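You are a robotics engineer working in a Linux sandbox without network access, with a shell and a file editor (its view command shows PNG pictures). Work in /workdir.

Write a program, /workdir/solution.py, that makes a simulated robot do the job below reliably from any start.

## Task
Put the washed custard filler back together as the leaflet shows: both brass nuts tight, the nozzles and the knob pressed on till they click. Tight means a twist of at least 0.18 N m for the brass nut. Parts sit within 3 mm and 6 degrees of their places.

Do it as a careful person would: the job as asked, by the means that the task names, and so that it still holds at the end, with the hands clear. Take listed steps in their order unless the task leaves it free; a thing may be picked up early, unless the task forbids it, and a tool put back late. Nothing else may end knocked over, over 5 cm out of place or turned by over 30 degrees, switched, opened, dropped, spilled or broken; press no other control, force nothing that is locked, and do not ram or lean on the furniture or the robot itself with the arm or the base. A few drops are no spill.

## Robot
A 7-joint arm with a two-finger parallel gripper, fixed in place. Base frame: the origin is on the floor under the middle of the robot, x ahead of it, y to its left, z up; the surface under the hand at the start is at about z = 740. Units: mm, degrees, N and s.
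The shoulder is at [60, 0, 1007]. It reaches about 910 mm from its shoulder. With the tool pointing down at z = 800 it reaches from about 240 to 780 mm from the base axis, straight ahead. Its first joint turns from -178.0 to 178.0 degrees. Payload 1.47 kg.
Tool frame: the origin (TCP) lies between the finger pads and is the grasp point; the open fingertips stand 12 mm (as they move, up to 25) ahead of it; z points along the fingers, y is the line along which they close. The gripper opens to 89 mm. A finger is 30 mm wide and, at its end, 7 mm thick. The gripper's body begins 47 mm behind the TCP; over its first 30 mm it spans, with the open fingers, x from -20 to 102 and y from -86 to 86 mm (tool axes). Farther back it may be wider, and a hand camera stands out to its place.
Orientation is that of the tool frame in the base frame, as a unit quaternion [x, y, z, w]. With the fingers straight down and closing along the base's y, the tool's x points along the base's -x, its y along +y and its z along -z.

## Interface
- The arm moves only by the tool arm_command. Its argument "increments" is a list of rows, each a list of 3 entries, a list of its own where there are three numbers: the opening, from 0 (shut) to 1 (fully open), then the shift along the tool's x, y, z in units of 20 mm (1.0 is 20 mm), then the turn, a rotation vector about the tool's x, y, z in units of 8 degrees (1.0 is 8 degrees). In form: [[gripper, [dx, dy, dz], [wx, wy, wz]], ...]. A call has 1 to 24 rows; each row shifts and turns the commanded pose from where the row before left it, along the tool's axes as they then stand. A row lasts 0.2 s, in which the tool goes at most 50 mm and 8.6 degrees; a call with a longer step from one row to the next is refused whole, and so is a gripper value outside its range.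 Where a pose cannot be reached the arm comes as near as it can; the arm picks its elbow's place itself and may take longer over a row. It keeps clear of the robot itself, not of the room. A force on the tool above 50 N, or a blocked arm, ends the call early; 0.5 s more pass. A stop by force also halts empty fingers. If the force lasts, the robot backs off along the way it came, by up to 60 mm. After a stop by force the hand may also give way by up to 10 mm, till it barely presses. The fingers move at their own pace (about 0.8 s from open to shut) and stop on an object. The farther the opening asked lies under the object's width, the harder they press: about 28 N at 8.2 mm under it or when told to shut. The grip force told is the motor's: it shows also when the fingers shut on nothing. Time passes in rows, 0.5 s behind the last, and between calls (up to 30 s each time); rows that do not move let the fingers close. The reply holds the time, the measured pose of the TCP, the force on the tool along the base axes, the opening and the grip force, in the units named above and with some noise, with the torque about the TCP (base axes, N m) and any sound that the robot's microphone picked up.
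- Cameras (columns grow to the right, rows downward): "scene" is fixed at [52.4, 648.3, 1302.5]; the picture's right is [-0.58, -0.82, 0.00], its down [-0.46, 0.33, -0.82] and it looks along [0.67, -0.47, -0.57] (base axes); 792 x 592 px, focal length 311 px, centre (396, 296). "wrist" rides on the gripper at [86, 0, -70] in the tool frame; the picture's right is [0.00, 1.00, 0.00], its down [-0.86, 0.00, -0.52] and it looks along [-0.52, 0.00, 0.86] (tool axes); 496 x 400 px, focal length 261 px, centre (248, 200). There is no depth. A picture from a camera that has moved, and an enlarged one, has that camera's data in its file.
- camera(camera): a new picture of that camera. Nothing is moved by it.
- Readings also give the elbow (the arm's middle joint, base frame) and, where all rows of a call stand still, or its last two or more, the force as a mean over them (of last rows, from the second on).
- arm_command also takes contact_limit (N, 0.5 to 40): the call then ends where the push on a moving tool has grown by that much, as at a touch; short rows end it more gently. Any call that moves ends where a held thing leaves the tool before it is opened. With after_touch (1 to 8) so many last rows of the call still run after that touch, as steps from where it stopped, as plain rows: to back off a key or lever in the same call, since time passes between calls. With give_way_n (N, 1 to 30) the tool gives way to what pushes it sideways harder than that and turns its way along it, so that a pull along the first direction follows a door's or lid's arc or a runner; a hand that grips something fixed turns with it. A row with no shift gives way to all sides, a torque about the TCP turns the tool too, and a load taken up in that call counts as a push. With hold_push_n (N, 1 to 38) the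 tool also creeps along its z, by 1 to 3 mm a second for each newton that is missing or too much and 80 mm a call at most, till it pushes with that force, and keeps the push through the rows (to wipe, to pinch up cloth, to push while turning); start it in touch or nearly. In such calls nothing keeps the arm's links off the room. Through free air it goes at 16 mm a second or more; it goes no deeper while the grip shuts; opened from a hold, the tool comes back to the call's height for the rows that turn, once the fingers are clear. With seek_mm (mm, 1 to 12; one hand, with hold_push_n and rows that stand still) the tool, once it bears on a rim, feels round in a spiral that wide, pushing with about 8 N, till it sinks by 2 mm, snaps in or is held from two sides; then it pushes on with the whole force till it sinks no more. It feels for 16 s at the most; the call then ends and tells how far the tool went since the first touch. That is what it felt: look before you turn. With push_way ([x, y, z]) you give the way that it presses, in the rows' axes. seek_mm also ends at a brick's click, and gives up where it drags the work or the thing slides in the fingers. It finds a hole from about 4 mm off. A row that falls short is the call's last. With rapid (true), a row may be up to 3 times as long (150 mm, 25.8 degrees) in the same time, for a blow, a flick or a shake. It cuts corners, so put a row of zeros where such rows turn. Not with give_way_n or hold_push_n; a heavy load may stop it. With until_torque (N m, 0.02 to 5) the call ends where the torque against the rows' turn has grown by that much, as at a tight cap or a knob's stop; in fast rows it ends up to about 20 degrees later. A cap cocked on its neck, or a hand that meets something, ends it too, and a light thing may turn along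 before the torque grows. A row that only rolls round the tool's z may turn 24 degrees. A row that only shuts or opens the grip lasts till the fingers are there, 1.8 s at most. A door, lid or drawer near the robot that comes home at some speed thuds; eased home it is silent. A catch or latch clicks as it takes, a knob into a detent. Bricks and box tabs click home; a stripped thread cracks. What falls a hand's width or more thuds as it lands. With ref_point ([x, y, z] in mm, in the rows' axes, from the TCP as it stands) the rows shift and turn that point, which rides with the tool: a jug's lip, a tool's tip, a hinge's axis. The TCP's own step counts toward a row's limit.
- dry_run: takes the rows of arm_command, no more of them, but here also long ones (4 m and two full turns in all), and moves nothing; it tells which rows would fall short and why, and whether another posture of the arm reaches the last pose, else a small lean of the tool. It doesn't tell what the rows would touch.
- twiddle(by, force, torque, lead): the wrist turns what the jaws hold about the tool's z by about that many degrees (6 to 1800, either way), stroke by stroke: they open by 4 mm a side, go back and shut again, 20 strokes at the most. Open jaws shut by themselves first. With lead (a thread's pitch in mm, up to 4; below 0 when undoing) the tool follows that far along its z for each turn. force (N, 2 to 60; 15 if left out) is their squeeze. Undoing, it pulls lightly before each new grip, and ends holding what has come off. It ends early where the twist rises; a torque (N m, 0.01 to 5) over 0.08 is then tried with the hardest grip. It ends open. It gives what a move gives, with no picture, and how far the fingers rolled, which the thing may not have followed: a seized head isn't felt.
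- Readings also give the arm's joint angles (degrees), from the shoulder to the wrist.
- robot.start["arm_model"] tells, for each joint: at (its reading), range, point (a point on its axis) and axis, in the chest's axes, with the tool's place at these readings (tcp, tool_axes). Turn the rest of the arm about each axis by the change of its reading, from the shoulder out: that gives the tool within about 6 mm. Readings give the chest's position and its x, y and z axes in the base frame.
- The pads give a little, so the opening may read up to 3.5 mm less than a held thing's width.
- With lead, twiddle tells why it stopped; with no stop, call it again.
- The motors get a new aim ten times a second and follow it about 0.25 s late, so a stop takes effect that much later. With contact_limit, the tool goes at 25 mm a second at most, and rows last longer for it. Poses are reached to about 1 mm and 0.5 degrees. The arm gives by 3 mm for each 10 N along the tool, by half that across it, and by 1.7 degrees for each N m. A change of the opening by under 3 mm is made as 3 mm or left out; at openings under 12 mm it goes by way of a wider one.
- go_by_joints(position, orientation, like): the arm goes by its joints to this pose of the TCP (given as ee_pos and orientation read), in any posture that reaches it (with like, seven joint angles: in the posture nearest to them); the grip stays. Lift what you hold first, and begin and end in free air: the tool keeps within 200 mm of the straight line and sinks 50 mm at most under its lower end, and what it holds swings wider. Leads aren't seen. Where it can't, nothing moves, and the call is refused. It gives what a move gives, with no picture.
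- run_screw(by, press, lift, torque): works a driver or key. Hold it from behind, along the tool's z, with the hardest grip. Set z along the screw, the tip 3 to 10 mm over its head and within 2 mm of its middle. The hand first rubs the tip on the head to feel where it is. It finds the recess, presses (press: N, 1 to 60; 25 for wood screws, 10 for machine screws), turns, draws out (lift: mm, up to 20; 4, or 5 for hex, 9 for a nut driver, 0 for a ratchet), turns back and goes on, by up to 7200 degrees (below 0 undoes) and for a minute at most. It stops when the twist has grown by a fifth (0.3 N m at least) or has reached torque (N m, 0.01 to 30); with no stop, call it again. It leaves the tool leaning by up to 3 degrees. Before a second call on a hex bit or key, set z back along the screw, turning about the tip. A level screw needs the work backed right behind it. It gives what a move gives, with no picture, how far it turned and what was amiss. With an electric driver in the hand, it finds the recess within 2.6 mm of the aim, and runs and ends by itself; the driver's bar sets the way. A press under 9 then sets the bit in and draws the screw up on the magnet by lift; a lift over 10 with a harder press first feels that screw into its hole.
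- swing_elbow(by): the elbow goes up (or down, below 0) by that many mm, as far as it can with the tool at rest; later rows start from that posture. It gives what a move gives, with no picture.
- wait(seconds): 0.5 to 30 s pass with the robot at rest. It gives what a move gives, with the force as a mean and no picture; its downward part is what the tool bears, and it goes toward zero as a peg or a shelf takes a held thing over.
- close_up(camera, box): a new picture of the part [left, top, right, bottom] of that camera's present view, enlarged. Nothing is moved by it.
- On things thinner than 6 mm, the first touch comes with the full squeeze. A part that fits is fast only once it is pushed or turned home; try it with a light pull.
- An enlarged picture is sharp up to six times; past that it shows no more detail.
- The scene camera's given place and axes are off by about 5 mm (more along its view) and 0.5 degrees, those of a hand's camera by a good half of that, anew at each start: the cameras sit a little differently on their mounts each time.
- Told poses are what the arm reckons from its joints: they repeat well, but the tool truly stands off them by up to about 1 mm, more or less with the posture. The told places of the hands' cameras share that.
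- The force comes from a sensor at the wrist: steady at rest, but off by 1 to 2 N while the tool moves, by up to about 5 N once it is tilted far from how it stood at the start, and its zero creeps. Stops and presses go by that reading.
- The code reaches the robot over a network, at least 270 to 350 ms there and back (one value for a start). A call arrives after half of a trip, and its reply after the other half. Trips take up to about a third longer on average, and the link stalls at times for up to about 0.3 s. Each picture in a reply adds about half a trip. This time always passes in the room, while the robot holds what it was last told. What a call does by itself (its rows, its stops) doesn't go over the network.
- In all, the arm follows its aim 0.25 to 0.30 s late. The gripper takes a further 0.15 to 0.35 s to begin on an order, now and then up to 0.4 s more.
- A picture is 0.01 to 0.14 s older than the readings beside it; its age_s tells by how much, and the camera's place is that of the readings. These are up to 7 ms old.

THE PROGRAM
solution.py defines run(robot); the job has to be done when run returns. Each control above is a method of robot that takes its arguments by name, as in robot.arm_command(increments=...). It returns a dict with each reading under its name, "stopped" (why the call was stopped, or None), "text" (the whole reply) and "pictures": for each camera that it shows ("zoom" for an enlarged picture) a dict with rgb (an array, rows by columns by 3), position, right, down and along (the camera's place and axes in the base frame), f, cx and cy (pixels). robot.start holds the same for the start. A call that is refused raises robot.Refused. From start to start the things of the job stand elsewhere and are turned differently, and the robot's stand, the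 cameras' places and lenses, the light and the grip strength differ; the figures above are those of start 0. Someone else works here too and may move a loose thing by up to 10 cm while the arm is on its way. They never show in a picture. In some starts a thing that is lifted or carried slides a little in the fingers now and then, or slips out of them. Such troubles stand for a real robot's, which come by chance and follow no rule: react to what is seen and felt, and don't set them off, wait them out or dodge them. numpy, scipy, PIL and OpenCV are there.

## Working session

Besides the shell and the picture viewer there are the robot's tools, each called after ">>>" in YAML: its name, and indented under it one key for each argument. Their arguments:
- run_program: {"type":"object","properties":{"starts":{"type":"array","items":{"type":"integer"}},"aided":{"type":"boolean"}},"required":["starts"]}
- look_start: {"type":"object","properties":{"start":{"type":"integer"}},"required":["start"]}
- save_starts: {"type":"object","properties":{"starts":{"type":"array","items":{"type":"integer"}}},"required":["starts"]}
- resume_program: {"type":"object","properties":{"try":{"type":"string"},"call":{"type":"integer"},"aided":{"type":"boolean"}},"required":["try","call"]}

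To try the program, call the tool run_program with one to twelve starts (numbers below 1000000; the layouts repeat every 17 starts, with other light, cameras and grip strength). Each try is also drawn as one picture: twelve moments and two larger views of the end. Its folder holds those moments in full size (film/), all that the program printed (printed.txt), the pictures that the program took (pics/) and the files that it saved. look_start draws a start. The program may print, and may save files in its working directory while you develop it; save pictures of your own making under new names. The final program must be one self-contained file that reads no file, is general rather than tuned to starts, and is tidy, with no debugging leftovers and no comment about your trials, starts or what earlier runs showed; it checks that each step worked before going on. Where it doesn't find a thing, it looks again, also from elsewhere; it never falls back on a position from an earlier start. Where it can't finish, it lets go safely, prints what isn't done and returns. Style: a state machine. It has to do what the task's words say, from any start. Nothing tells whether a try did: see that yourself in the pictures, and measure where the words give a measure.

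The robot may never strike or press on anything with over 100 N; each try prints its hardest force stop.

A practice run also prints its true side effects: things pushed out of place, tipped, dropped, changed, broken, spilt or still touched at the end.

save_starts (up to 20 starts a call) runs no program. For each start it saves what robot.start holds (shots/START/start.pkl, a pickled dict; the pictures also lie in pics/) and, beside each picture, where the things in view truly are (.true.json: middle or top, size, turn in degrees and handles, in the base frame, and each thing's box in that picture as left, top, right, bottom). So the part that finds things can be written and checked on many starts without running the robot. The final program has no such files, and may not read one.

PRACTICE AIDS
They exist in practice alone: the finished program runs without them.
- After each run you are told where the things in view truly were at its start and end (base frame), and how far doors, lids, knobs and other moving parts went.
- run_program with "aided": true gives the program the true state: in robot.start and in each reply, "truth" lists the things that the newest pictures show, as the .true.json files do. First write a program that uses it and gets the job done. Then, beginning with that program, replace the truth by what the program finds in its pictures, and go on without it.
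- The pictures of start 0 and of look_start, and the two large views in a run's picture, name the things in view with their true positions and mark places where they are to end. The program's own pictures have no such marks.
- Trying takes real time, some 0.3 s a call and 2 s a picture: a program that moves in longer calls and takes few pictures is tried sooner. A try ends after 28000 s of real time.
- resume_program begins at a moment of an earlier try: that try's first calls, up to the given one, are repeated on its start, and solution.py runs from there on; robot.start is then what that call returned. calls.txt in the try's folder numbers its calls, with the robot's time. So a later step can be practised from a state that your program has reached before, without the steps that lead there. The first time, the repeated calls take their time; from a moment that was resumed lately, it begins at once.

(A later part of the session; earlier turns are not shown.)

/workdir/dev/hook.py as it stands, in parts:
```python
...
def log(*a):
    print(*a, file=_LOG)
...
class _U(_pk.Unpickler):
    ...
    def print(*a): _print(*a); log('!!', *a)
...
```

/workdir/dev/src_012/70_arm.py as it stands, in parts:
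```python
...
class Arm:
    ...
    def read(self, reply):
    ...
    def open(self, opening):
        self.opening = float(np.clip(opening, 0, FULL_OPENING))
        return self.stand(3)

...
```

```bash
cd /workdir && cat dev/hook.py && cat build.py && wc -l src/*.py
```

```text
# ================================================================ DEV HOOKS (not part of the final program)
import pickle as _pk, os as _os, time as _time, sys as _sys, re as _re, traceback as _tb, io as _io
from PIL import Image as _Im
np.set_printoptions(precision=2, suppress=True, linewidth=200)
cv2.setNumThreads(1)
_LOG = open('log.txt', 'w', buffering=1) if DEV.get('live') else None
_S = dict(calls=0, pic=0, state='', clock=0, job=None)
def log(*a):
    print(*a, file=_LOG)
def pstr(P):
    return f"{P[:3,3]} {rotvec(P)}"
class _Spy:
    def __init__(s, r): s._r = r; s.start = r.start; s.Refused = r.Refused
    def __getattr__(s, name):
        f = getattr(s._r, name)
        def g(**kw):
            r = f(**kw); _S['calls'] += 1
            opts = {k: (np.round(v, 2).tolist()) for k, v in kw.items() if k not in ('increments', 'camera', 'box')}
            if 'clock' in r:
                _S['clock'] = r['clock']
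                known = ('clock', 'ee_pos', 'orientation', 'contact_force', 'mean force', 'torque', 'gripper_width', 'grasp_force', 'joint angles', 'elbow', 'chest', 'joints allow')
                extra = ' | '.join(l for l in r['text'].splitlines() if l.strip() and not l.startswith(known))
                log(f"   #{_S['calls']} t{r['clock']} {name}[{len(kw.get('increments', []))}] {opts or ''} p{r['ee_pos']} F{r.get('mean force', r['contact_force'])} T{r['torque']} w{r['gripper_width']} g{r['grasp_force']} J7 {r['joint angles'][6]} :: {extra}")
            elif 'truth' in r: _S['truth'] = r['truth']
            return r
        return g
_look = Arm.look
def _look2(self, *a, **k):
    v = _look(self, *a, **k); v.n = _S['calls']
    _os.makedirs('v', exist_ok=True)
    _pk.dump(dict(rgb=v.rgb.astype('u1'), position=v.told[:3, 3], right=v.told[:3, 0], down=v.told[:3, 1], along=v.told[:3, 2], f=v.focal, cx=v.centre[0] + .5, cy=v.centre[1] + .5, pose=self.pose, w=self.width, corr=self.correction), open(f'v/{v.n}.pkl', 'wb'))
    return v
_KINDS = {k: v for k, v in list(globals().items()) if isinstance(v, Kind)}
_fit = Fit.__init__
_FITS = []
def _fit2(self, views, shape, guess, *a, **k):
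    _fit(self, views, shape, guess, *a, **k)
    if _S['state'] in ('sweep', 'take_stock') or shape is TABLE_TOP.shape: return
    name = ([n for n, v in _KINDS.items() if v.shape is shape] + ['?'])[0]
    n = [getattr(v, 'n', -1) for v in views]
    log(f"      fit {name} v{n} score {self.score:.2f} n{sum(len(t.edges) for t in self.traces)} at {carry(self.pose, shape.middle)} moved {carry(self.pose, shape.middle) - carry(guess, shape.middle)} {rotvec(self.pose @ inverse(guess))}")
    for t in self.traces:
        _FITS.append(dict(n=getattr(t.view, 'n', -1), name=name, state=_S['state'], pose=self.pose, guess=guess, score=self.score, px=t.view.project(carry(self.pose, t.edges[:, 0])).astype('f4'), w=t.match(self.pose, 0.4)[1].astype('f2')))
_GLOBAL = {}
for _k, _v in list(globals().items()):
    if isinstance(_v, Shape): _GLOBAL[_k] = _v
    if isinstance(_v, Kind): _GLOBAL[_k] = _v; _GLOBAL[_k + '.shape'] = _v.shape
for _i, _v in enumerate(STEPS): _GLOBAL[f'step{_i}'] = _v
_IDS = {id(v): k for k, v in _GLOBAL.items()}
class _P(_pk.Pickler):
    def persistent_id(s, o):
        if isinstance(o, _Spy): return 'robot'
        if isinstance(o, View) and hasattr(o, 'n'): return ('view', getattr(o, 'dir', _os.getcwd()), o.n, o.pose.tolist())
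        return _IDS.get(id(o))
def load_view(d, n):
    p = _pk.load(open(f'{d}/v/{n}.pkl', 'rb')); v = View(p, p['corr'], fingers(p['pose'], p['w'])); v.n, v.dir, v.tool = n, d, p['pose']
    return v
class _U(_pk.Unpickler):
    robot = None
    def persistent_load(s, k):
        if k == 'robot': return s.robot
        if isinstance(k, tuple):
            v = load_view(k[1], k[2]); v.pose = np.array(k[3]); return v
        return _GLOBAL[k]
    def find_class(s, m, n):
        return globals()[n] if n in ('Job', 'Arm', 'World', 'Thing', 'Grip', 'View', 'Step') else super().find_class(m, n)
def _save(job, name):
    import types
    m = types.ModuleType('solmod'); _sys.modules['solmod'] = m
    for c in (Job, Arm, World, Thing, Grip, View, Step): c.__module__ = 'solmod'; setattr(m, c.__name__, c)
    _os.makedirs('s', exist_ok=True)
    _P(open(f"s/{_S['calls']}_{name}.pkl", 'wb')).dump(job)
    _pk.dump(_FITS, open('fits.pkl', 'wb'))
def load_job(path, robot=None):
    u = _U(open(path, 'rb')); u.robot = robot
    return u.load()
def run(robot):
    Arm.look = _look2; Fit.__init__ = _fit2
    global print
    _print = print
    def print(*a): _print(*a); log('!!', *a)
    robot = _Spy(robot); t0 = _time.time()
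    if DEV.get('resume'):
        job = load_job(DEV['resume'], robot); base = _os.path.basename(DEV['resume'])[:-4].split('_', 1)
        _S['calls'] = int(base[0]); state = getattr(job, base[1])
        if 'ee_pos' in robot.start: job.arm.read(robot.start)
    else:
        job = Job(robot); state = job.sweep
    if DEV.get('noscrew'):
        def screw(self):
            self.let_go(); self.withdraw(); return self.next_step
        Job.screw = screw
    if DEV.get('code'):
        env = dict(globals(), job=job, arm=job.arm, robot=robot, state=state); exec(DEV['code'], env); state = env['state']
    try:
        while state:
            _S['state'] = name = state.__name__
            _save(job, name)
            done = len(STEPS) - len(job.steps)
            if name == 'choose' and done >= DEV.get('until', 99): break
            extra = ''
            if job.hold is not None and job.steps:
                try: extra = f"hold-vs-nominal {pstr(job.hold @ job.grip.tool)} to-seat {pstr(inverse(job.host.pose @ job.seat) @ job.arm.pose @ job.hold)}"
                except Exception: pass
            log(f"== {name} step {done} {job.steps[0].kind.name if job.steps else ''} call {_S['calls']} t{_S['clock']} real {_time.time() - t0:.0f} cpu {_time.process_time():.0f} {extra}")
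            state = job.advance(state) if hasattr(job, 'advance') else state()
            if name == 'take_stock':
                for t in job.world.things: log('   ', t.kind.name, round(t.score, 2), t.middle, round(heading(t.pose[:3, 0])), round(angle_between(t.pose[:3, 2], UP)))
                log('    correction', pstr(job.arm.correction))
    except Exception:
        log(_tb.format_exc()); print(_tb.format_exc()[-600:])
    _save(job, 'end')
    print('left', len(job.steps), 't', _S['clock'], 'real', round(_time.time() - t0), 'cpu', round(_time.process_time()))
import glob,sys
head='"""Puts the custard filler back together, in the order of its leaflet."""\n'
src=head+''.join(open(f).read() for f in sorted(glob.glob('/workdir/src/*.py')))
args=dict(a.split('=',1) for a in sys.argv[1:] if '=' in a)
if 'final' not in sys.argv:
    D={'live':True}
    if 'until' in args: D['until']=int(args['until'])
    if 'resume' in args:
        r,c=args['resume'].split(':'); D['resume']=sorted(glob.glob(f'/workdir/runs/{r}*/s/{c}*.pkl'))[0]; print(D['resume'])
    if 'noscrew' in sys.argv: D['noscrew']=True
    if 'code' in args: D['code']=open(args['code']).read()
    src+=f'\n\nDEV = {D!r}\n'+open('/workdir/dev/hook.py').read()
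open('/workdir/solution.py','w').write(src)
compile(src,'solution.py','exec')
   92 src/10_geometry.py
  179 src/20_solids.py
  193 src/30_parts.py
  199 src/40_fit.py
  128 src/50_search.py
  159 src/60_world.py
  101 src/70_arm.py
  123 src/80_plan.py
  428 src/90_machine.py
 1602 total
```

```bash
cd /workdir && cat src/90_machine.py
```

```text
# ---------------------------------------------------------------- the state machine

MOST_SETBACKS = 10
HOME = 2.8
TIGHT = 0.3


class Setback(Exception):
    """Something did not go as it should."""


def require(condition, trouble):
    if not condition:
        raise Setback(trouble)


class Job:
    """Each state is a method that returns the next state. A failed check leads to `recover`.

    `thing` is the part at hand, `hold` its pose in the tool's frame while it is held, `seat` its goal in the host's."""

    def __init__(self, robot):
        self.robot, self.arm = robot, Arm(robot)
        self.world, self.views = None, []
        self.steps = list(STEPS)
        self.begin_step()

    def begin_step(self):
        self.thing = self.grip = self.hold = self.seat = None
        self.setbacks, self.failed_grips, self.felt_home, self.arm.clicks = 0, [], False, 0

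    def advance(self, state):
        try:
            return state()
        except (Setback, self.robot.Refused) as trouble:
            print(f"{self.step.kind.name}, {state.__name__}: {trouble}")
            self.setbacks += 1
            if self.setbacks > MOST_SETBACKS:
                return self.give_up if self.setbacks < MOST_SETBACKS + 4 else None
            return self.recover

    # ------------------------------------------------------------ what the states share

    @property
    def step(self):
        return self.steps[0] if self.steps else STEPS[-1]

    @property
    def host(self):
        return self.world.all(self.step.host)[0]

    @property
    def seen(self):
        """The score from which a fit counts; a part that has had to be looked for may show less well."""
        return max(0.32, 0.5 - 0.06 * self.setbacks)

    def off_seat(self, pose):
        """How far a pose is out along the seat's axis, how far beside it, and by how many degrees it is turned."""
        relative, period = inverse(self.host.pose @ self.step.seat) @ pose, self.step.kind.period
        yaw = abs(wrap(heading(relative[:3, 0]), period)) if period >= 90 else 0.0
        return relative[2, 3], length(relative[:2, 3]), max(yaw, angle_between(relative[:3, 2], UP))

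    def engaged(self, pose):
        out, beside, turned = self.off_seat(pose)
        return -6 < out < self.step.lead_in + 1.5 and beside < 6 and turned < 15

    def seated(self, pose):
        out, beside, turned = self.off_seat(pose)
        return abs(out) < 3.5 and beside < 3.5 and turned < 6

    def distance_out(self):
        return self.off_seat(self.arm.pose @ self.hold)[0]

    def tool_for(self, distance):
        """The tool's pose that has the held part this far out from its seat."""
        return self.host.pose @ self.seat @ shift(z=distance) @ inverse(self.hold)

    def goals(self, thing):
        goals = [self.host.pose @ self.step.seat @ spin for spin in thing.kind.spins]
        if self.engaged(thing.pose):
            return [min(goals, key=lambda goal: length(rotvec(inverse(goal) @ thing.pose)))]
        return goals

    def holding(self):
        return self.hold is not None and self.arm.width > 0.45 * self.grip.width

    def travel(self, goal):
        held = self.hold is not None
        obstacles = self.world.obstacles(*[self.thing] * held) if self.world else []
        load = (self.thing.kind.shape, self.hold) if held else None
        free = self.arm.follow(plan_route(self.arm, goal, obstacles, load) + [goal])
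        require(free and rows_needed(self.arm.pose, goal, 10) < 0.6, self.arm.stopped or "the arm fell short")

    def slide_to(self, distance, limit):
        """Move the held part along the seat's axis, unless the force on it grows by the limit."""
        axis = (self.host.pose @ self.seat)[:3, 2]
        self.arm.line(shift(*axis * (distance - self.distance_out())) @ self.arm.aim, 4, contact_limit=limit)
        require(self.holding(), "it slipped out of the fingers")

    def push(self, force, rows=10, **options):
        self.arm.stand(rows, hold_push_n=force, push_way=(-self.hold[:3, 2]).tolist(), **options)
        require(self.holding(), "it slipped out of the fingers")

    def let_go(self):
        if self.hold is not None:
            self.thing.pose, self.hold = self.arm.pose @ self.hold, None
        self.arm.open(self.grip.opening)

    def withdraw(self):
        over, before, _ = way_in(self.arm.aim)
        self.arm.follow(straight(self.arm.aim, before, 13) + straight(before, over))

    def over_seat(self, height, opening):
        """An upright pose of the tool with its fingertips this high over the seat."""
        tool = swing(self.arm.aim[:3, 2], -UP) @ self.arm.aim
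        tool[:3, 3] = carry(self.host.pose @ self.seat, UP * (height + fingertip(opening)))
        return tool

    def overlook(self, place):
        """Two views from above of the surroundings of a place."""
        bearing, radius = heading(place - SHOULDER), np.clip(length((place - SHOULDER)[:2]) - 35, 280, 690)
        views = []
        for side in (-1, 1):
            aside = side * np.degrees((45 + 8 * self.setbacks) / radius)
            tool = within_reach(from_polar([bearing + aside, radius, max(TABLE + 220, place[2] + 110), 0, -26, 0]))
            while tool[2, 3] < TABLE + 400 and clearance(tool, FULL_OPENING, self.world.obstacles(), 50) < 50:
                tool = raised(tool, 20)
            self.travel(tool)
            views.append(self.arm.look())
        return views

    def see_thing(self):
        """Measure where the part lies. Tells how far (mm) it is from where it was thought to be."""
        thing, shape, others = self.thing, self.thing.kind.shape, self.world.bodies(self.thing)
        before = thing.skin
        view = self.arm.look(before)
        fit = best_fit(Fit([view], shape, thing.pose, LEANING if thing.kind in PLATES else LYING, 5, others),
                       Fit([view], shape, thing.pose, LEANING, 9, others))
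        require(fit.score > self.seen, "it is not where it was")
        thing.pose = fit.pose
        return length(thing.skin - before).max()

    def see_hold(self):
        """Measure how the part sits in the fingers, between which it may have slid or swung."""
        thing, arm = self.thing, self.arm
        guess, shape, others = arm.pose @ self.hold, thing.kind.shape, self.world.bodies(thing)
        view = arm.look(carry(guess, shape.skin), 12)
        guess = arm.pose @ self.hold
        fit = best_fit(Fit([view], shape, guess, FIRM_HOLD, 2.5, others, arm.pose),
                       Fit([view], shape, guess, LOOSE_HOLD, 6, others, arm.pose))
        if fit.score < 0.55:
            whole = arm.look()
            swings = [about(carry(guess, self.grip.pinch), turn(*angle * arm.pose[:3, 1])) @ guess
                      for angle in np.arange(-60, 60, 200 / shape.radius)]
            hits = rummage([whole], thing.kind, swings, lattice(16, 1) @ (arm.pose @ turn(x=90))[:3, :3].T)
            fit = best_fit(fit, *[Fit([view, whole], shape, pose, LOOSE_HOLD, 4, others, arm.pose) for _, pose in hits[:3]])
        require(fit.score > self.seen, "it does not sit in the fingers as it should")
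        thing.pose, self.hold = fit.pose, inverse(arm.pose) @ fit.pose

    def see_host(self):
        """Measure the base and the part's host from where the hand is. False if the base is not where it was."""
        for host in dict.fromkeys((self.world.all(BASE)[0], self.host)):
            view = self.arm.look(host.skin, 8)
            fit = best_fit(*[Fit([view], host.kind.shape, host.pose, spread, reach, self.world.bodies(host))
                             for spread, reach in ((SETTLED, 3), (LYING, 9))])
            if fit.score > 0.35:
                self.world.move(host, fit.pose)
            elif fit.traces and host.kind is BASE:
                return False
        return True

    def held_grip(self):
        grip = copy.copy(self.grip)
        grip.tool = inverse(self.hold)
        return grip

    def put_down(self, goals):
        """Set the held part down on the table, so that it can be taken from there to one of the goals."""
        _, grip, rest = plan_detour(self.world, self.thing, [(0, self.held_grip())], goals)
        require(grip, "there is no place to set it down")
        self.travel(raised(rest @ grip.tool, grip.lift))
        self.arm.line(raised(rest @ grip.tool, -1), 4, contact_limit=6)
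        self.let_go()
        self.thing.pose = rest
        self.withdraw()

    # ------------------------------------------------------------ states: getting to know the table

    def sweep(self):
        scene = View(self.robot.start["pictures"]["scene"])
        middle = heading(scene.on_level(scene.centre, TABLE)[0] - SHOULDER) - 10 + wrap(9 * self.setbacks, 40)
        self.views, self.arm.opening = [], FULL_OPENING
        for radius, height, lean, offsets in ((530, 1100, -34, range(60, -61, -20)), (370, 1070, -24, range(-45, 56, 25))):
            for offset in offsets:
                self.travel(from_polar([middle + offset, radius, height, 0, lean, 0]))
                self.views.append(self.arm.look())
        return self.take_stock if self.world else self.calibrate

    def calibrate(self):
        rough = World(self.views)
        base = rough.spot(rough.mosaic(self.views), BASE) or rough.hunt(self.views, BASE, rough.unexplained(self.views, BASE))
        require(base, "the filler's base is not to be seen")
        bearing, radius = to_polar(shift(*base.middle) @ turn(x=180))[:2]
        views = []
        for roll in (135, 45, -45, -135):
            self.travel(from_polar([bearing, radius, TABLE + 200, 0, 0, roll]))
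            views.append(self.arm.look(base.skin))
        correction, base.pose = calibrate(views, BASE.shape, base.pose)
        require(all(Fit([view], BASE.shape, base.pose, SETTLED, 1.5).score > 0.35 for view in views), "the base has moved")
        self.arm.correction = correction
        for view in self.views:
            view.pose = view.told @ correction
        self.world = World(self.views)
        self.world.things, self.world.floor = [base], base.pose[2, 3]
        return self.take_stock

    def take_stock(self):
        world = self.world
        for kinds in (PARTS[:9], (STAND, *PARTS[9:])):
            mosaic = world.mosaic(self.views)
            for kind in world.missing(kinds):
                world.add(world.spot(mosaic, kind))
        for kind in world.missing(PARTS):
            world.add(world.hunt(self.views, kind, world.unexplained(self.views, kind)))
        world.supports = world.supports or [(SUPPORT, t.pose) for t in world.things if t.kind in PLATES]
        require(self.setbacks or not world.missing(PARTS), "not all parts are to be seen")
        return self.choose

    # ------------------------------------------------------------ states: one step of the leaflet

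    def choose(self):
        world = self.world
        loose = [thing for thing in world.all(self.step.kind) if not thing.mounted]
        require(loose, "it is not to be seen")
        loose = [thing for thing in loose if self.engaged(thing.pose)] or loose
        holds = [grip for grip in self.step.kind.grips if grip not in self.failed_grips]
        picks = {thing: usable_grips(world, thing, holds) for thing in loose}
        for planner in (plan_direct, plan_detour):
            _, grip, goal, self.thing = cheapest((*planner(world, t, picks[t], self.goals(t)), t) for t in loose)
            if grip:
                self.grip, self.seat = grip, inverse(self.host.pose) @ goal
                return self.approach
        self.failed_grips = []
        raise Setback("there is no way to grip it")

    def approach(self):
        self.arm.opening = self.grip.opening
        self.travel(way_in(self.thing.pose @ self.grip.tool)[0])
        require(self.see_thing() < 25, "it is not where it was")
        over, before, tool = way_in(self.thing.pose @ self.grip.tool)
        require(clearance(tool, self.grip.opening, self.world.obstacles(self.thing)) > -1, "another thing is in the way")
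        require(self.arm.follow(straight(self.arm.aim, before, 20)), "the arm was stopped")
        return self.pick

    def pick(self):
        thing, arm, grip = self.thing, self.arm, self.grip
        self.see_thing()
        _, before, tool = way_in(thing.pose @ grip.tool)
        arm.follow([before] + straight(before, tool, 5), contact_limit=5)
        require(length((arm.pose - tool)[:3, 3]) < 4, "the fingers met something")
        arm.open(0)
        require(abs(arm.width - grip.width) < 5 and arm.width > 1.4, "the fingers missed it")
        self.hold, self.felt_home = grip.hold.copy(), False
        self.hold[[0, 2], 3] -= (inverse(tool) @ arm.pose)[[0, 2], 3]
        return self.align if self.engaged(thing.pose) else self.lift

    def lift(self):
        require(self.arm.line(raised(self.arm.aim, self.grip.lift), 12) and self.holding(), "it slipped out of the fingers")
        self.see_hold()
        return self.carry

    def carry(self):
        _, grip, goal = plan_direct(self.world, self.thing, [(0, self.held_grip())], self.goals(self.thing))
        if not grip:
            return self.set_down
        self.seat = inverse(self.host.pose) @ goal
        self.travel(self.tool_for(self.step.lead_in + 18))
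        require(self.holding(), "it slipped out of the fingers")
        return self.align

    def set_down(self):
        self.put_down(self.goals(self.thing) if self.setbacks < 5 else [])
        return self.choose

    def align(self):
        self.see_hold()
        if not self.see_host():
            return self.find_base
        distance = self.distance_out()
        if distance > self.step.lead_in + 2:
            require(rows_needed(self.arm.pose, self.tool_for(distance), 10) < 0.6, "it has shifted")
        self.arm.line(self.tool_for(np.clip(distance, 0.5, self.step.lead_in + 4)), 5, contact_limit=12)
        return self.insert

    def insert(self):
        stalls = 0
        while self.distance_out() > self.step.firm + HOME:
            before = self.distance_out()
            self.slide_to(-1.5, 6)
            if self.distance_out() > max(before - 1, self.step.firm + HOME):
                require(stalls < 2, "it does not go onto its seat")
                stalls += 1
                self.push(9, 6, seek_mm=2 + min(self.setbacks, 3))
                require(self.distance_out() < before - 1.5, "it does not go onto its seat")
        return {KNOB: self.press_down, NOZZLE: self.press_on, NUT: self.screw}.get(self.step.kind, self.release)

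    def press_down(self):
        """The knob takes more force than the grip passes on, so the shut fingertips press it."""
        arm = self.arm
        self.let_go()
        top = self.over_seat(KNOB.shape.high[2], 0)
        arm.follow(straight(arm.aim, raised(arm.aim, 25), 13) + straight(raised(arm.aim, 25), raised(top, 10)))
        arm.open(0)
        arm.line(raised(top, -3), 2.5, contact_limit=4)
        for force in (34, 38):
            if not arm.clicks:
                arm.stand(12, hold_push_n=force)
        arm.stand(6, hold_push_n=1)
        arm.line(raised(top, 10))
        require(arm.clicks, "it did not click")
        return self.release

    def press_on(self):
        for force in (12, 16, 22):
            if not self.arm.clicks:
                self.push(force)
        self.push(1, 6)
        require(self.arm.clicks, "it did not click")
        return self.release

    def screw(self):
        arm = self.arm
        height = np.clip(self.distance_out(), 0, self.step.firm) + 3
        self.let_go()
        arm.line(self.over_seat(height, self.grip.width), 4, contact_limit=8)
        for _ in range(5):
            if not arm.read(self.robot.twiddle(by=1800, force=20, torque=TIGHT, lead=1.25)):
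                break
        require("torque asked" in (arm.stopped or ""), "it did not come tight")
        return self.release

    def release(self):
        self.let_go()
        self.thing.pose, self.felt_home = self.host.pose @ self.seat, True
        self.withdraw()
        return self.verify

    def verify(self):
        thing = self.thing
        view = self.arm.look(thing.skin)
        fits = [Fit([view], thing.kind.shape, thing.pose, spread, 4, self.world.bodies(thing)) for spread in (LYING, LEANING)]
        fit = fits[fits[1].score > fits[0].score + 0.2]
        require(fit.score > 0.3 and self.seated(fit.pose), "it is not on its seat")
        return self.next_step

    def next_step(self):
        self.thing.pose, self.thing.mounted = self.host.pose @ self.seat, True
        self.steps.pop(0)
        self.begin_step()
        return self.choose if self.steps else self.finish

    def finish(self):
        self.arm.line(raised(self.arm.aim, 40))
        print("The custard filler is assembled.")

    # ------------------------------------------------------------ states: when something went wrong

    def recover(self):
        arm = self.arm
        arm.stand(1)
        if not self.thing:
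            return self.sweep
        if not self.holding():
            if self.grip:
                self.let_go()
            self.withdraw()
            self.failed_grips += [self.grip] * (self.setbacks > 1)
            return self.search
        afresh = self.setbacks % 4 == 0
        if self.engaged(arm.pose @ self.hold):
            self.slide_to(self.step.lead_in + 15 if afresh else self.distance_out() + 5, 14)
            if self.engaged(arm.pose @ self.hold) or not afresh:
                return self.align
        arm.line(raised(arm.aim, 20))
        if afresh:
            return self.set_down
        self.see_hold()
        return self.carry

    def search(self):
        """Look for the part round the place where it was last: on the table, then on top of other things."""
        world, lost, kind = self.world, self.thing, self.step.kind
        self.arm.opening = FULL_OPENING
        views = self.overlook(lost.middle)
        world.things.remove(lost)
        heights = np.arange(0, max(bottom(*lost.body) - world.floor, 12) + 8, 12)
        self.thing = (world.spot(world.mosaic(views), kind) or world.hunt(views, kind, [lost.middle], heights)
                      or world.hunt(views, kind, world.unexplained(views, kind)))
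        if self.felt_home and (not self.thing or self.seated(self.thing.pose)):
            self.thing = lost
        world.add(self.thing)
        require(self.thing, "it is not to be seen")
        return self.next_step if self.thing is lost else self.choose

    def find_base(self):
        base = self.world.all(BASE)[0]
        self.arm.line(raised(self.arm.aim, 70))
        views = self.overlook(base.middle + 130 * UP)
        found = self.world.hunt(views, BASE, base.middle + lattice(100, 70))
        if found:
            self.world.move(base, found.pose)
        raise Setback("the base has moved" if found else "the base is not to be seen")

    def give_up(self):
        if self.setbacks == MOST_SETBACKS + 1:
            print("Not done:", ", ".join(step.kind.name for step in self.steps))
        if self.holding() and not self.engaged(self.arm.pose @ self.hold):
            self.put_down([])
        elif self.grip:
            self.let_go()
            self.withdraw()


def run(robot):
    job = Job(robot)
    state = job.sweep
    while state:
        state = job.advance(state)
```

```bash
cd /workdir && python3 - <<'E'
s=open('dev/hook.py').read()
s=s.replace("def log(*a):\n    print(*a, file=_LOG)\n","import builtins as _bi\ndef log(*a):\n    _bi.print(*a, file=_LOG)\n")
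s=s.replace("    _print = print\n","    _print = globals().get('print', _bi.print)\n")
open('dev/hook.py','w').write(s)
E
cat src/60_world.py src/70_arm.py src/80_plan.py
```

```text
# ---------------------------------------------------------------- what is known of the room

LYING = (8, 8, 0.25, 0.2, 0.2, 8)
LEANING = (8, 8, 6, 8, 8, 8)
SETTLED = (0.7, 0.7, 0.3, 0.1, 0.1, 0.3)
FIRM_HOLD = (1, 0.5, 0.3, 0.5, 0.7, 1)
LOOSE_HOLD = (3, 0.7, 3, 1, 5, 3)
PLATES = (WEAR_PLATE, GASKET, COVER)


class Thing:
    def __init__(self, kind, pose, score=0.0):
        self.kind, self.pose, self.score = kind, pose, score
        self.mounted = False

    @property
    def body(self):
        return self.kind.shape, self.pose

    @property
    def skin(self):
        return carry(self.pose, self.kind.shape.skin)

    @property
    def middle(self):
        return carry(self.pose, self.kind.shape.middle)


def gap(body, others, enough=30.0):
    """The least distance between a body and some others, if it is less than `enough`."""
    shape, pose = body
    for other, other_pose in others:
        into_other = inverse(other_pose) @ pose
        for a, b, relative in ((shape, other, into_other), (other, shape, inverse(into_other))):
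            middle = carry(relative, a.middle)
            if length(middle - np.clip(middle, b.low, b.high)) > a.radius + max(enough, 0):
                break
            points = carry(relative, a.skin)
            points = points[length(points - np.clip(points, b.low, b.high)) <= max(enough, 0)]
            if len(points):
                enough = min(enough, b.distance(points).min())
    return enough


def bottom(shape, pose):
    return float(carry(pose, shape.edges[:, 0])[:, 2].min())


def nearest_views(views, point, count=2):
    return sorted(views, key=lambda v: length(v.eye - point) + 500 * (not v.sees(point[None])[0]))[:count]


def face_spigots(views, pose):
    """The housing's pose or its half turn: whichever has the spigots where something stands out."""
    def contrast(pose):
        points = carry(pose, [[(x + dx, y, 14) for x in (-30, 30) for y in (-34, -37, -40)] for dx in (-12, 0, 12)])
        tones = [sample(view.tone, view.project(points))[:, view.sees(points[1])] for view in views]
        return sum(np.minimum(length(t[1] - t[0]), length(t[1] - t[2])).sum() for t in tones)
    return max(pose, pose @ turn(z=180), key=contrast)


def sighting(views, kind, fit, score):
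    return Thing(kind, face_spigots(views, fit.pose) if kind is HOUSING else fit.pose, score + fit.score)


def best_fit(*fits):
    """The first of the fits, unless a later one is clearly better."""
    best = fits[0]
    for fit in fits[1:]:
        best = fit if fit.score > best.score + 0.05 * (best is fits[0]) else best
    return best


class World:
    def __init__(self, views):
        pose = Mosaic(views, np.eye(4), (1100, 1100), 8).search(TABLE_TOP)[0][1]
        pose = pose if pose[:3, 1] @ pose[:3, 3] > 0 else pose @ turn(z=180)
        self.table = Fit(views, TABLE_TOP.shape, pose, (8, 8, 0.1, 0.01, 0.01, 1), reach=14).pose
        hits = Mosaic(views, self.table, (500, 275)).search(LEAFLET, yaws=range(-6, 7))
        self.leaflet = LEAFLET_BOARD, hits[0][1]
        self.things, self.supports, self.floor = [], [], TABLE

    def all(self, kind):
        return [thing for thing in self.things if thing.kind is kind]

    def add(self, thing):
        self.things += [thing] if thing else []

    def missing(self, kinds):
        return [kind for kind in kinds for _ in range(kind.count - len(self.all(kind)))]

    def bodies(self, *but):
        return [thing.body for thing in self.things if thing not in but]

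    def obstacles(self, *but):
        return [self.leaflet, (WALL, self.table), *self.bodies(*but)]

    def tall(self):
        return [self.leaflet] + [t.body for t in self.things if t.kind in (BASE, HOPPER)]

    def move(self, thing, pose):
        """Set a thing's pose; what is mounted on the base goes along with it."""
        for rider in self.things:
            if rider.mounted and thing.kind is BASE:
                rider.pose = pose @ inverse(thing.pose) @ rider.pose
        thing.pose = pose

    def mosaic(self, views):
        return Mosaic(views, self.table, (560, 300), blockers=self.tall())

    def spot(self, mosaic, kind):
        """The best match for a kind of thing where no known thing lies, if it is a good one."""
        taken = self.obstacles()
        hits = mosaic.search(kind, self.floor + 12 * (kind in PLATES), taken)
        found = []
        for score, pose in hits:
            if score > hits[0][0] - 0.12 and gap((kind.shape, pose), taken) > -8:
                views = nearest_views(mosaic.views, carry(pose, kind.shape.middle))
                fit = Fit(views, kind.shape, pose, LEANING if kind in PLATES else LYING, 6, self.tall())
                found.append(sighting(views, kind, fit, score))
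        return max((thing for thing in found if thing.score > 0.87), key=lambda thing: thing.score, default=None)

    def unexplained(self, views, kind):
        """Places on the table that show a kind's colour though no known thing lies there."""
        return Mosaic(views, self.table, (488, 264), 4, [self.leaflet, *self.bodies()]).patches(kind, self.floor)

    def hunt(self, views, kind, places, heights=(0,)):
        """The best match for a kind of thing near one of the places, at one of the heights above the table."""
        shape, found = kind.shape, []
        others = [thing.body for thing in self.things if kind is not BASE or not (thing.kind is BASE or thing.mounted)]
        twins = [body for body in others if body[0] is shape]
        for place in places:
            pair = nearest_views(views, place)
            offsets = lattice(72, 1.8 * (pair[0].eye[2] - self.floor) / pair[0].focal)
            for height in heights:
                poses = [shift(*place[:2], self.floor + height) @ turn(z=yaw) @ rest for rest in kind.rests
                         for yaw in kind.yaws(rest, min(10, 360 / shape.radius))]
                score, pose = rummage(pair, kind, poses, offsets, twins if height else others)[0]
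                spreads = [LYING] * (height == 0) + [LEANING] * (kind is not BASE)
                fits = [Fit(pair, shape, pose, spread, 6, others) for spread in spreads]
                fits = [fit for fit in fits if fit.score > 0.38 and bottom(shape, fit.pose) > self.floor - 4
                        and gap((shape, fit.pose), [self.leaflet, *others]) > -3]
                if fits:
                    found.append(sighting(pair, kind, best_fit(*fits), score))
        return max(found, key=lambda thing: thing.score, default=None)

    def vacancies(self, thing):
        """Places on the table where a thing might be set down: where it is, and the roomiest ones near by."""
        places = carry(self.table, lattice(500, 30))
        places = places[(np.abs(carry(inverse(self.table), places)[:, :2]) < (430, 200)).all(axis=1)]
        places = places[np.abs(length((places - SHOULDER)[:, :2]) - 500) < 170]
        clutter = np.vstack([carry(pose, shape.skin) for shape, pose in self.obstacles(thing) + self.supports])
        room = cKDTree(clutter[:, :2]).query(places[:, :2])[0]
        merit = np.minimum(room - thing.kind.shape.radius, 40) - 0.05 * length(places - thing.middle)
        inward = unit((SHOULDER - thing.middle) * (1, 1, 0))
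        near = [thing.middle + distance * inward for distance in (0, 40, 80)] * (bottom(*thing.body) < self.floor + 10)
        return [np.append(place[:2], self.floor) for place in (*near, *places[np.argsort(-merit)[:12:5]])]


# ---------------------------------------------------------------- the arm

def stretch(tool):
    """How far the wrist is from the shoulder at a tool pose."""
    axis = tool[:3, 2]
    flange = tool[:3, 3] - 247 * axis - SHOULDER
    return length(flange - 76 * unit(flange - axis * (flange @ axis)))


def within_reach(tool):
    """The pose drawn in toward the robot as far as the arm's length asks."""
    inward = unit((SHOULDER - tool[:3, 3]) * (1, 1, 0))
    for _ in range(4):
        tool = shift(*inward * max(0, stretch(tool) - LONGEST_STRETCH)) @ tool
    return tool


def rows_needed(a, b, stride=44.0):
    step = inverse(a) @ b
    return max(length(step[:3, 3]) / stride, length(rotvec(step)) / 7.4)


def subdivide(pose_at, stride=44.0):
    """Poses along a curve over 0..1, close enough together for the arm's rows."""
    count = max(1, int(np.ceil(rows_needed(pose_at(0), pose_at(1), stride))))
    while True:
        poses = [pose_at(i / count) for i in range(count + 1)]
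        if all(rows_needed(a, b, stride) <= 1.001 for a, b in zip(poses, poses[1:])):
            return poses[1:]
        count += 1


def straight(a, b, stride=44.0):
    return subdivide(lambda share: blend(a, b, share), stride)


class Arm:
    """The robot. `pose` is the tool's measured pose and `aim` the commanded one, from which the rows count."""

    def __init__(self, robot):
        self.robot, self.correction, self.opening = robot, np.eye(4), FULL_OPENING
        self.clicks = 0
        self.read(robot.start)
        self.lens = View(robot.start["pictures"]["wrist"])
        self.mounts = [inverse(self.pose) @ self.lens.told]
        self.lens.pose = self.mounts[0]

    def read(self, reply):
        self.pose = self.aim = shift(*reply["ee_pos"])
        self.pose[:3, :3] = Rotation.from_quat(reply["orientation"]).as_matrix()
        self.width, self.stopped, self.text = reply["gripper_width"], reply["stopped"], reply["text"]
        self.force = np.array(reply.get("mean force", reply["contact_force"]), float)
        self.clicks += any(sound in self.text.partition("heard:")[2].split("\n")[0] for sound in ("snap", "click"))
        self.roll = -reply["joint angles"][6]
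        return not self.stopped

    def follow(self, poses, **options):
        """Go through the poses, one to a row. False if something stopped the arm."""
        for first in range(0, len(poses), 24):
            ends = poses[first:first + 24]
            steps = [inverse(a) @ b for a, b in zip([self.aim, *ends], ends)]
            rows = [[self.opening / FULL_OPENING, np.round(s[:3, 3] / 20, 5).tolist(), np.round(rotvec(s) / 8, 5).tolist()]
                    for s in steps]
            if not self.read(self.robot.arm_command(increments=rows, **options)):
                return False
            if "hold_push_n" not in options and rows_needed(ends[-1], self.pose, 10) < 0.3:
                self.aim = blend(ends[-1], self.pose, 0.2)
        return True

    def line(self, goal, stride=25.0, **options):
        return self.follow(straight(self.aim, goal, stride), **options)

    def stand(self, rows=2, **options):
        return self.follow([self.aim] * rows, **options)

    def open(self, opening):
        self.opening = float(np.clip(opening, 0, FULL_OPENING))
        return self.stand(3)

    def look(self, points=None, margin=15.0):
        """A picture from the hand, enlarged to show the points with a margin (mm) round them."""
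        picture = None
        if points is not None:
            local = carry(inverse(self.pose), points)
            pixels = self.lens.project(local).clip(0, self.lens.size)
            border = margin * self.lens.focal / max(self.lens.depth(local).mean(), 50)
            share = max(np.max((np.ptp(pixels, axis=0) + 2 * border) / self.lens.size), 1 / 5)
            if share < 0.9:
                half = share * self.lens.size / 2
                middle = np.clip((pixels.min(axis=0) + pixels.max(axis=0)) / 2, half + 1, self.lens.size - half - 1)
                box = np.append(middle - half, middle + half).tolist()
                picture = self.robot.close_up(camera="wrist", box=box)["pictures"]["zoom"]
        picture = picture or self.robot.camera(camera="wrist")["pictures"]["wrist"]
        view = View(picture, self.correction)
        self.mounts.append(inverse(self.pose) @ view.told)
        self.lens.pose = blend(self.lens.pose, self.mounts[-1], 1 / (len(self.mounts) - 1))
        self.pose = view.told @ inverse(self.lens.pose)
        view.screens = fingers(self.pose, self.width)
        return view


# ---------------------------------------------------------------- planning

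NO_PLAN = np.inf, None, None


def clearance(tool, opening, obstacles, enough=30.0, load=None):
    """The room (mm) round the hand and what it holds. The hand's body is given 6 mm more than the fingers."""
    palm_low = carry(tool, PALM.skin)[:, 2].min() - TABLE
    room = gap((PALM, tool), obstacles, min(enough + 6, palm_low)) - 6
    for shape, pose in fingers(tool, opening) + knuckles(tool, opening) + ([(load[0], tool @ load[1])] if load else []):
        room = gap((shape, pose), obstacles, room)
        if carry(pose, shape.skin)[:, 2].min() < TABLE:
            room = min(room, 0.0)
    return room


def awkwardness(tool):
    """What a tool pose costs the arm: by its stretch, its roll and its lean."""
    _, radius, _, lean_x, lean_y, roll = to_polar(tool)
    if stretch(tool) > LONGEST_STRETCH or radius < 200 or np.hypot(lean_x, lean_y) > 65:
        return np.inf
    return (max(0, stretch(tool) - 605) / 10 + (roll / 130) ** 2 + max(0, abs(roll) - 150) / 20
            + abs(lean_x) / 60 + max(0, lean_y) / 40)


def tightness(tools, opening, obstacles):
    """What the nearness of other things costs on a way in."""
    room = 10.0
    for tool in tools:
        room = clearance(tool, opening, obstacles, room)
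        if room < 0.8:
            return np.inf
    return 6 / room - 0.6


def raised(tool, height):
    return within_reach(shift(z=height) @ tool)


def way_in(tool):
    """The poses by which the hand comes to a grip: over it, just before it, and at it."""
    before = tool @ shift(z=-25)
    return [raised(before, 55), before, tool]


def cheapest(plans):
    return min(plans, key=lambda plan: plan[0], default=NO_PLAN)


def plan_put(world, thing, grip, goals, limit=np.inf):
    """The cheapest of the goals at which a thing in this grip can be let go, as (cost, grip, goal)."""
    for cost, goal in sorted(((awkwardness(goal @ grip.tool), goal) for goal in goals), key=lambda put: put[0]):
        if cost >= limit:
            break
        tool = goal @ grip.tool
        tools = [raised(tool, 2), raised(goal @ shift(z=30) @ grip.tool, 5), *way_in(tool)[:2]]
        if tightness(tools, grip.opening, world.obstacles(thing)) < np.inf:
            return cost, grip, goal
    return NO_PLAN


def usable_grips(world, thing, holds):
    """The grips by which a thing can be taken from where it lies, as (cost, grip) with the cheapest first."""
    picks = [(grip.cost + awkwardness(thing.pose @ grip.tool), grip) for grip in holds]
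    picks = [(cost + tightness(way_in(thing.pose @ grip.tool)[::-1], grip.opening, world.obstacles(thing)), grip)
             for cost, grip in picks if cost < np.inf]
    return sorted((pick for pick in picks if pick[0] < np.inf), key=lambda pick: pick[0])


def plan_transfer(world, thing, picks, goals):
    """The cheapest of the picks that serves to bring a thing to one of the goals, as (cost, grip, goal)."""
    best = NO_PLAN
    for cost, grip in picks:
        if cost < best[0]:
            more, _, goal = plan_put(world, thing, grip, goals, best[0] - cost)
            best = cheapest([best, (cost + more, grip, goal)])
    return best


def plan_direct(world, thing, picks, goals):
    return plan_transfer(world, thing, [(cost, grip) for cost, grip in picks if grip.carries], goals)


def plan_detour(world, thing, picks, goals):
    """A transfer to a place on the table from which the thing can go on to one of the goals, if any are given."""
    kind, lying, plans = thing.kind, thing.pose, []
    level = min((rest @ spin for rest in kind.rests for spin in kind.spins), key=lambda r: -r[2, :3] @ lying[2, :3])
    for place in world.vacancies(thing):
        for yaw in range(0, 360, 30):
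            thing.pose = shift(*place) @ turn(z=yaw) @ level
            if gap(thing.body, world.obstacles(thing) + world.supports) > 12:
                cost, grip, rest = plan_transfer(world, thing, picks, [thing.pose])
                if goals and cost < cheapest(plans)[0]:
                    cost += plan_direct(world, thing, usable_grips(world, thing, kind.grips), goals)[0]
                plans.append((cost + length(rotvec(thing.pose @ inverse(lying))) / 300, grip, rest))
        thing.pose = lying
        if cheapest(plans)[0] < np.inf:
            return cheapest(plans)
    return NO_PLAN


def plan_route(arm, goal, obstacles, load=None):
    """Poses that take the hand round the robot's axis to a goal, as low as leaves room."""
    start, end = to_polar(arm.aim), to_polar(goal)
    start[5] = arm.roll + wrap(start[5] - arm.roll)
    opening = max(arm.width, arm.opening)
    ends = [(tool, clearance(tool, opening, obstacles, 28, load)) for tool in (arm.pose, goal)]
    routes = []
    for rise, radius in ((0, 900), (25, 900), (50, 900), (90, 900), (40, 480), (140, 900), (130, 480), (200, 450), (280, 400)):
        vias = [np.array([p[0], min(p[1], radius), max(start[2], end[2]) + rise, *p[3:]]) for p in (start, end)]
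        poses, lack = [], 0.0
        for a, b in zip([start, *vias], [*vias, end]):
            if np.abs(a - b).max() > 0.1:
                poses += subdivide(lambda f: within_reach(from_polar(a + f * (b - a))))
        for tool in poses:
            wanted = min(28, *[room + 0.25 * length((tool - at)[:3, 3]) for at, room in ends]) - 3
            lack = max(lack, wanted - clearance(tool, opening, obstacles, wanted, load))
        routes.append((lack, poses))
        if lack < 0.01:
            break
    return cheapest(routes)[1]
```

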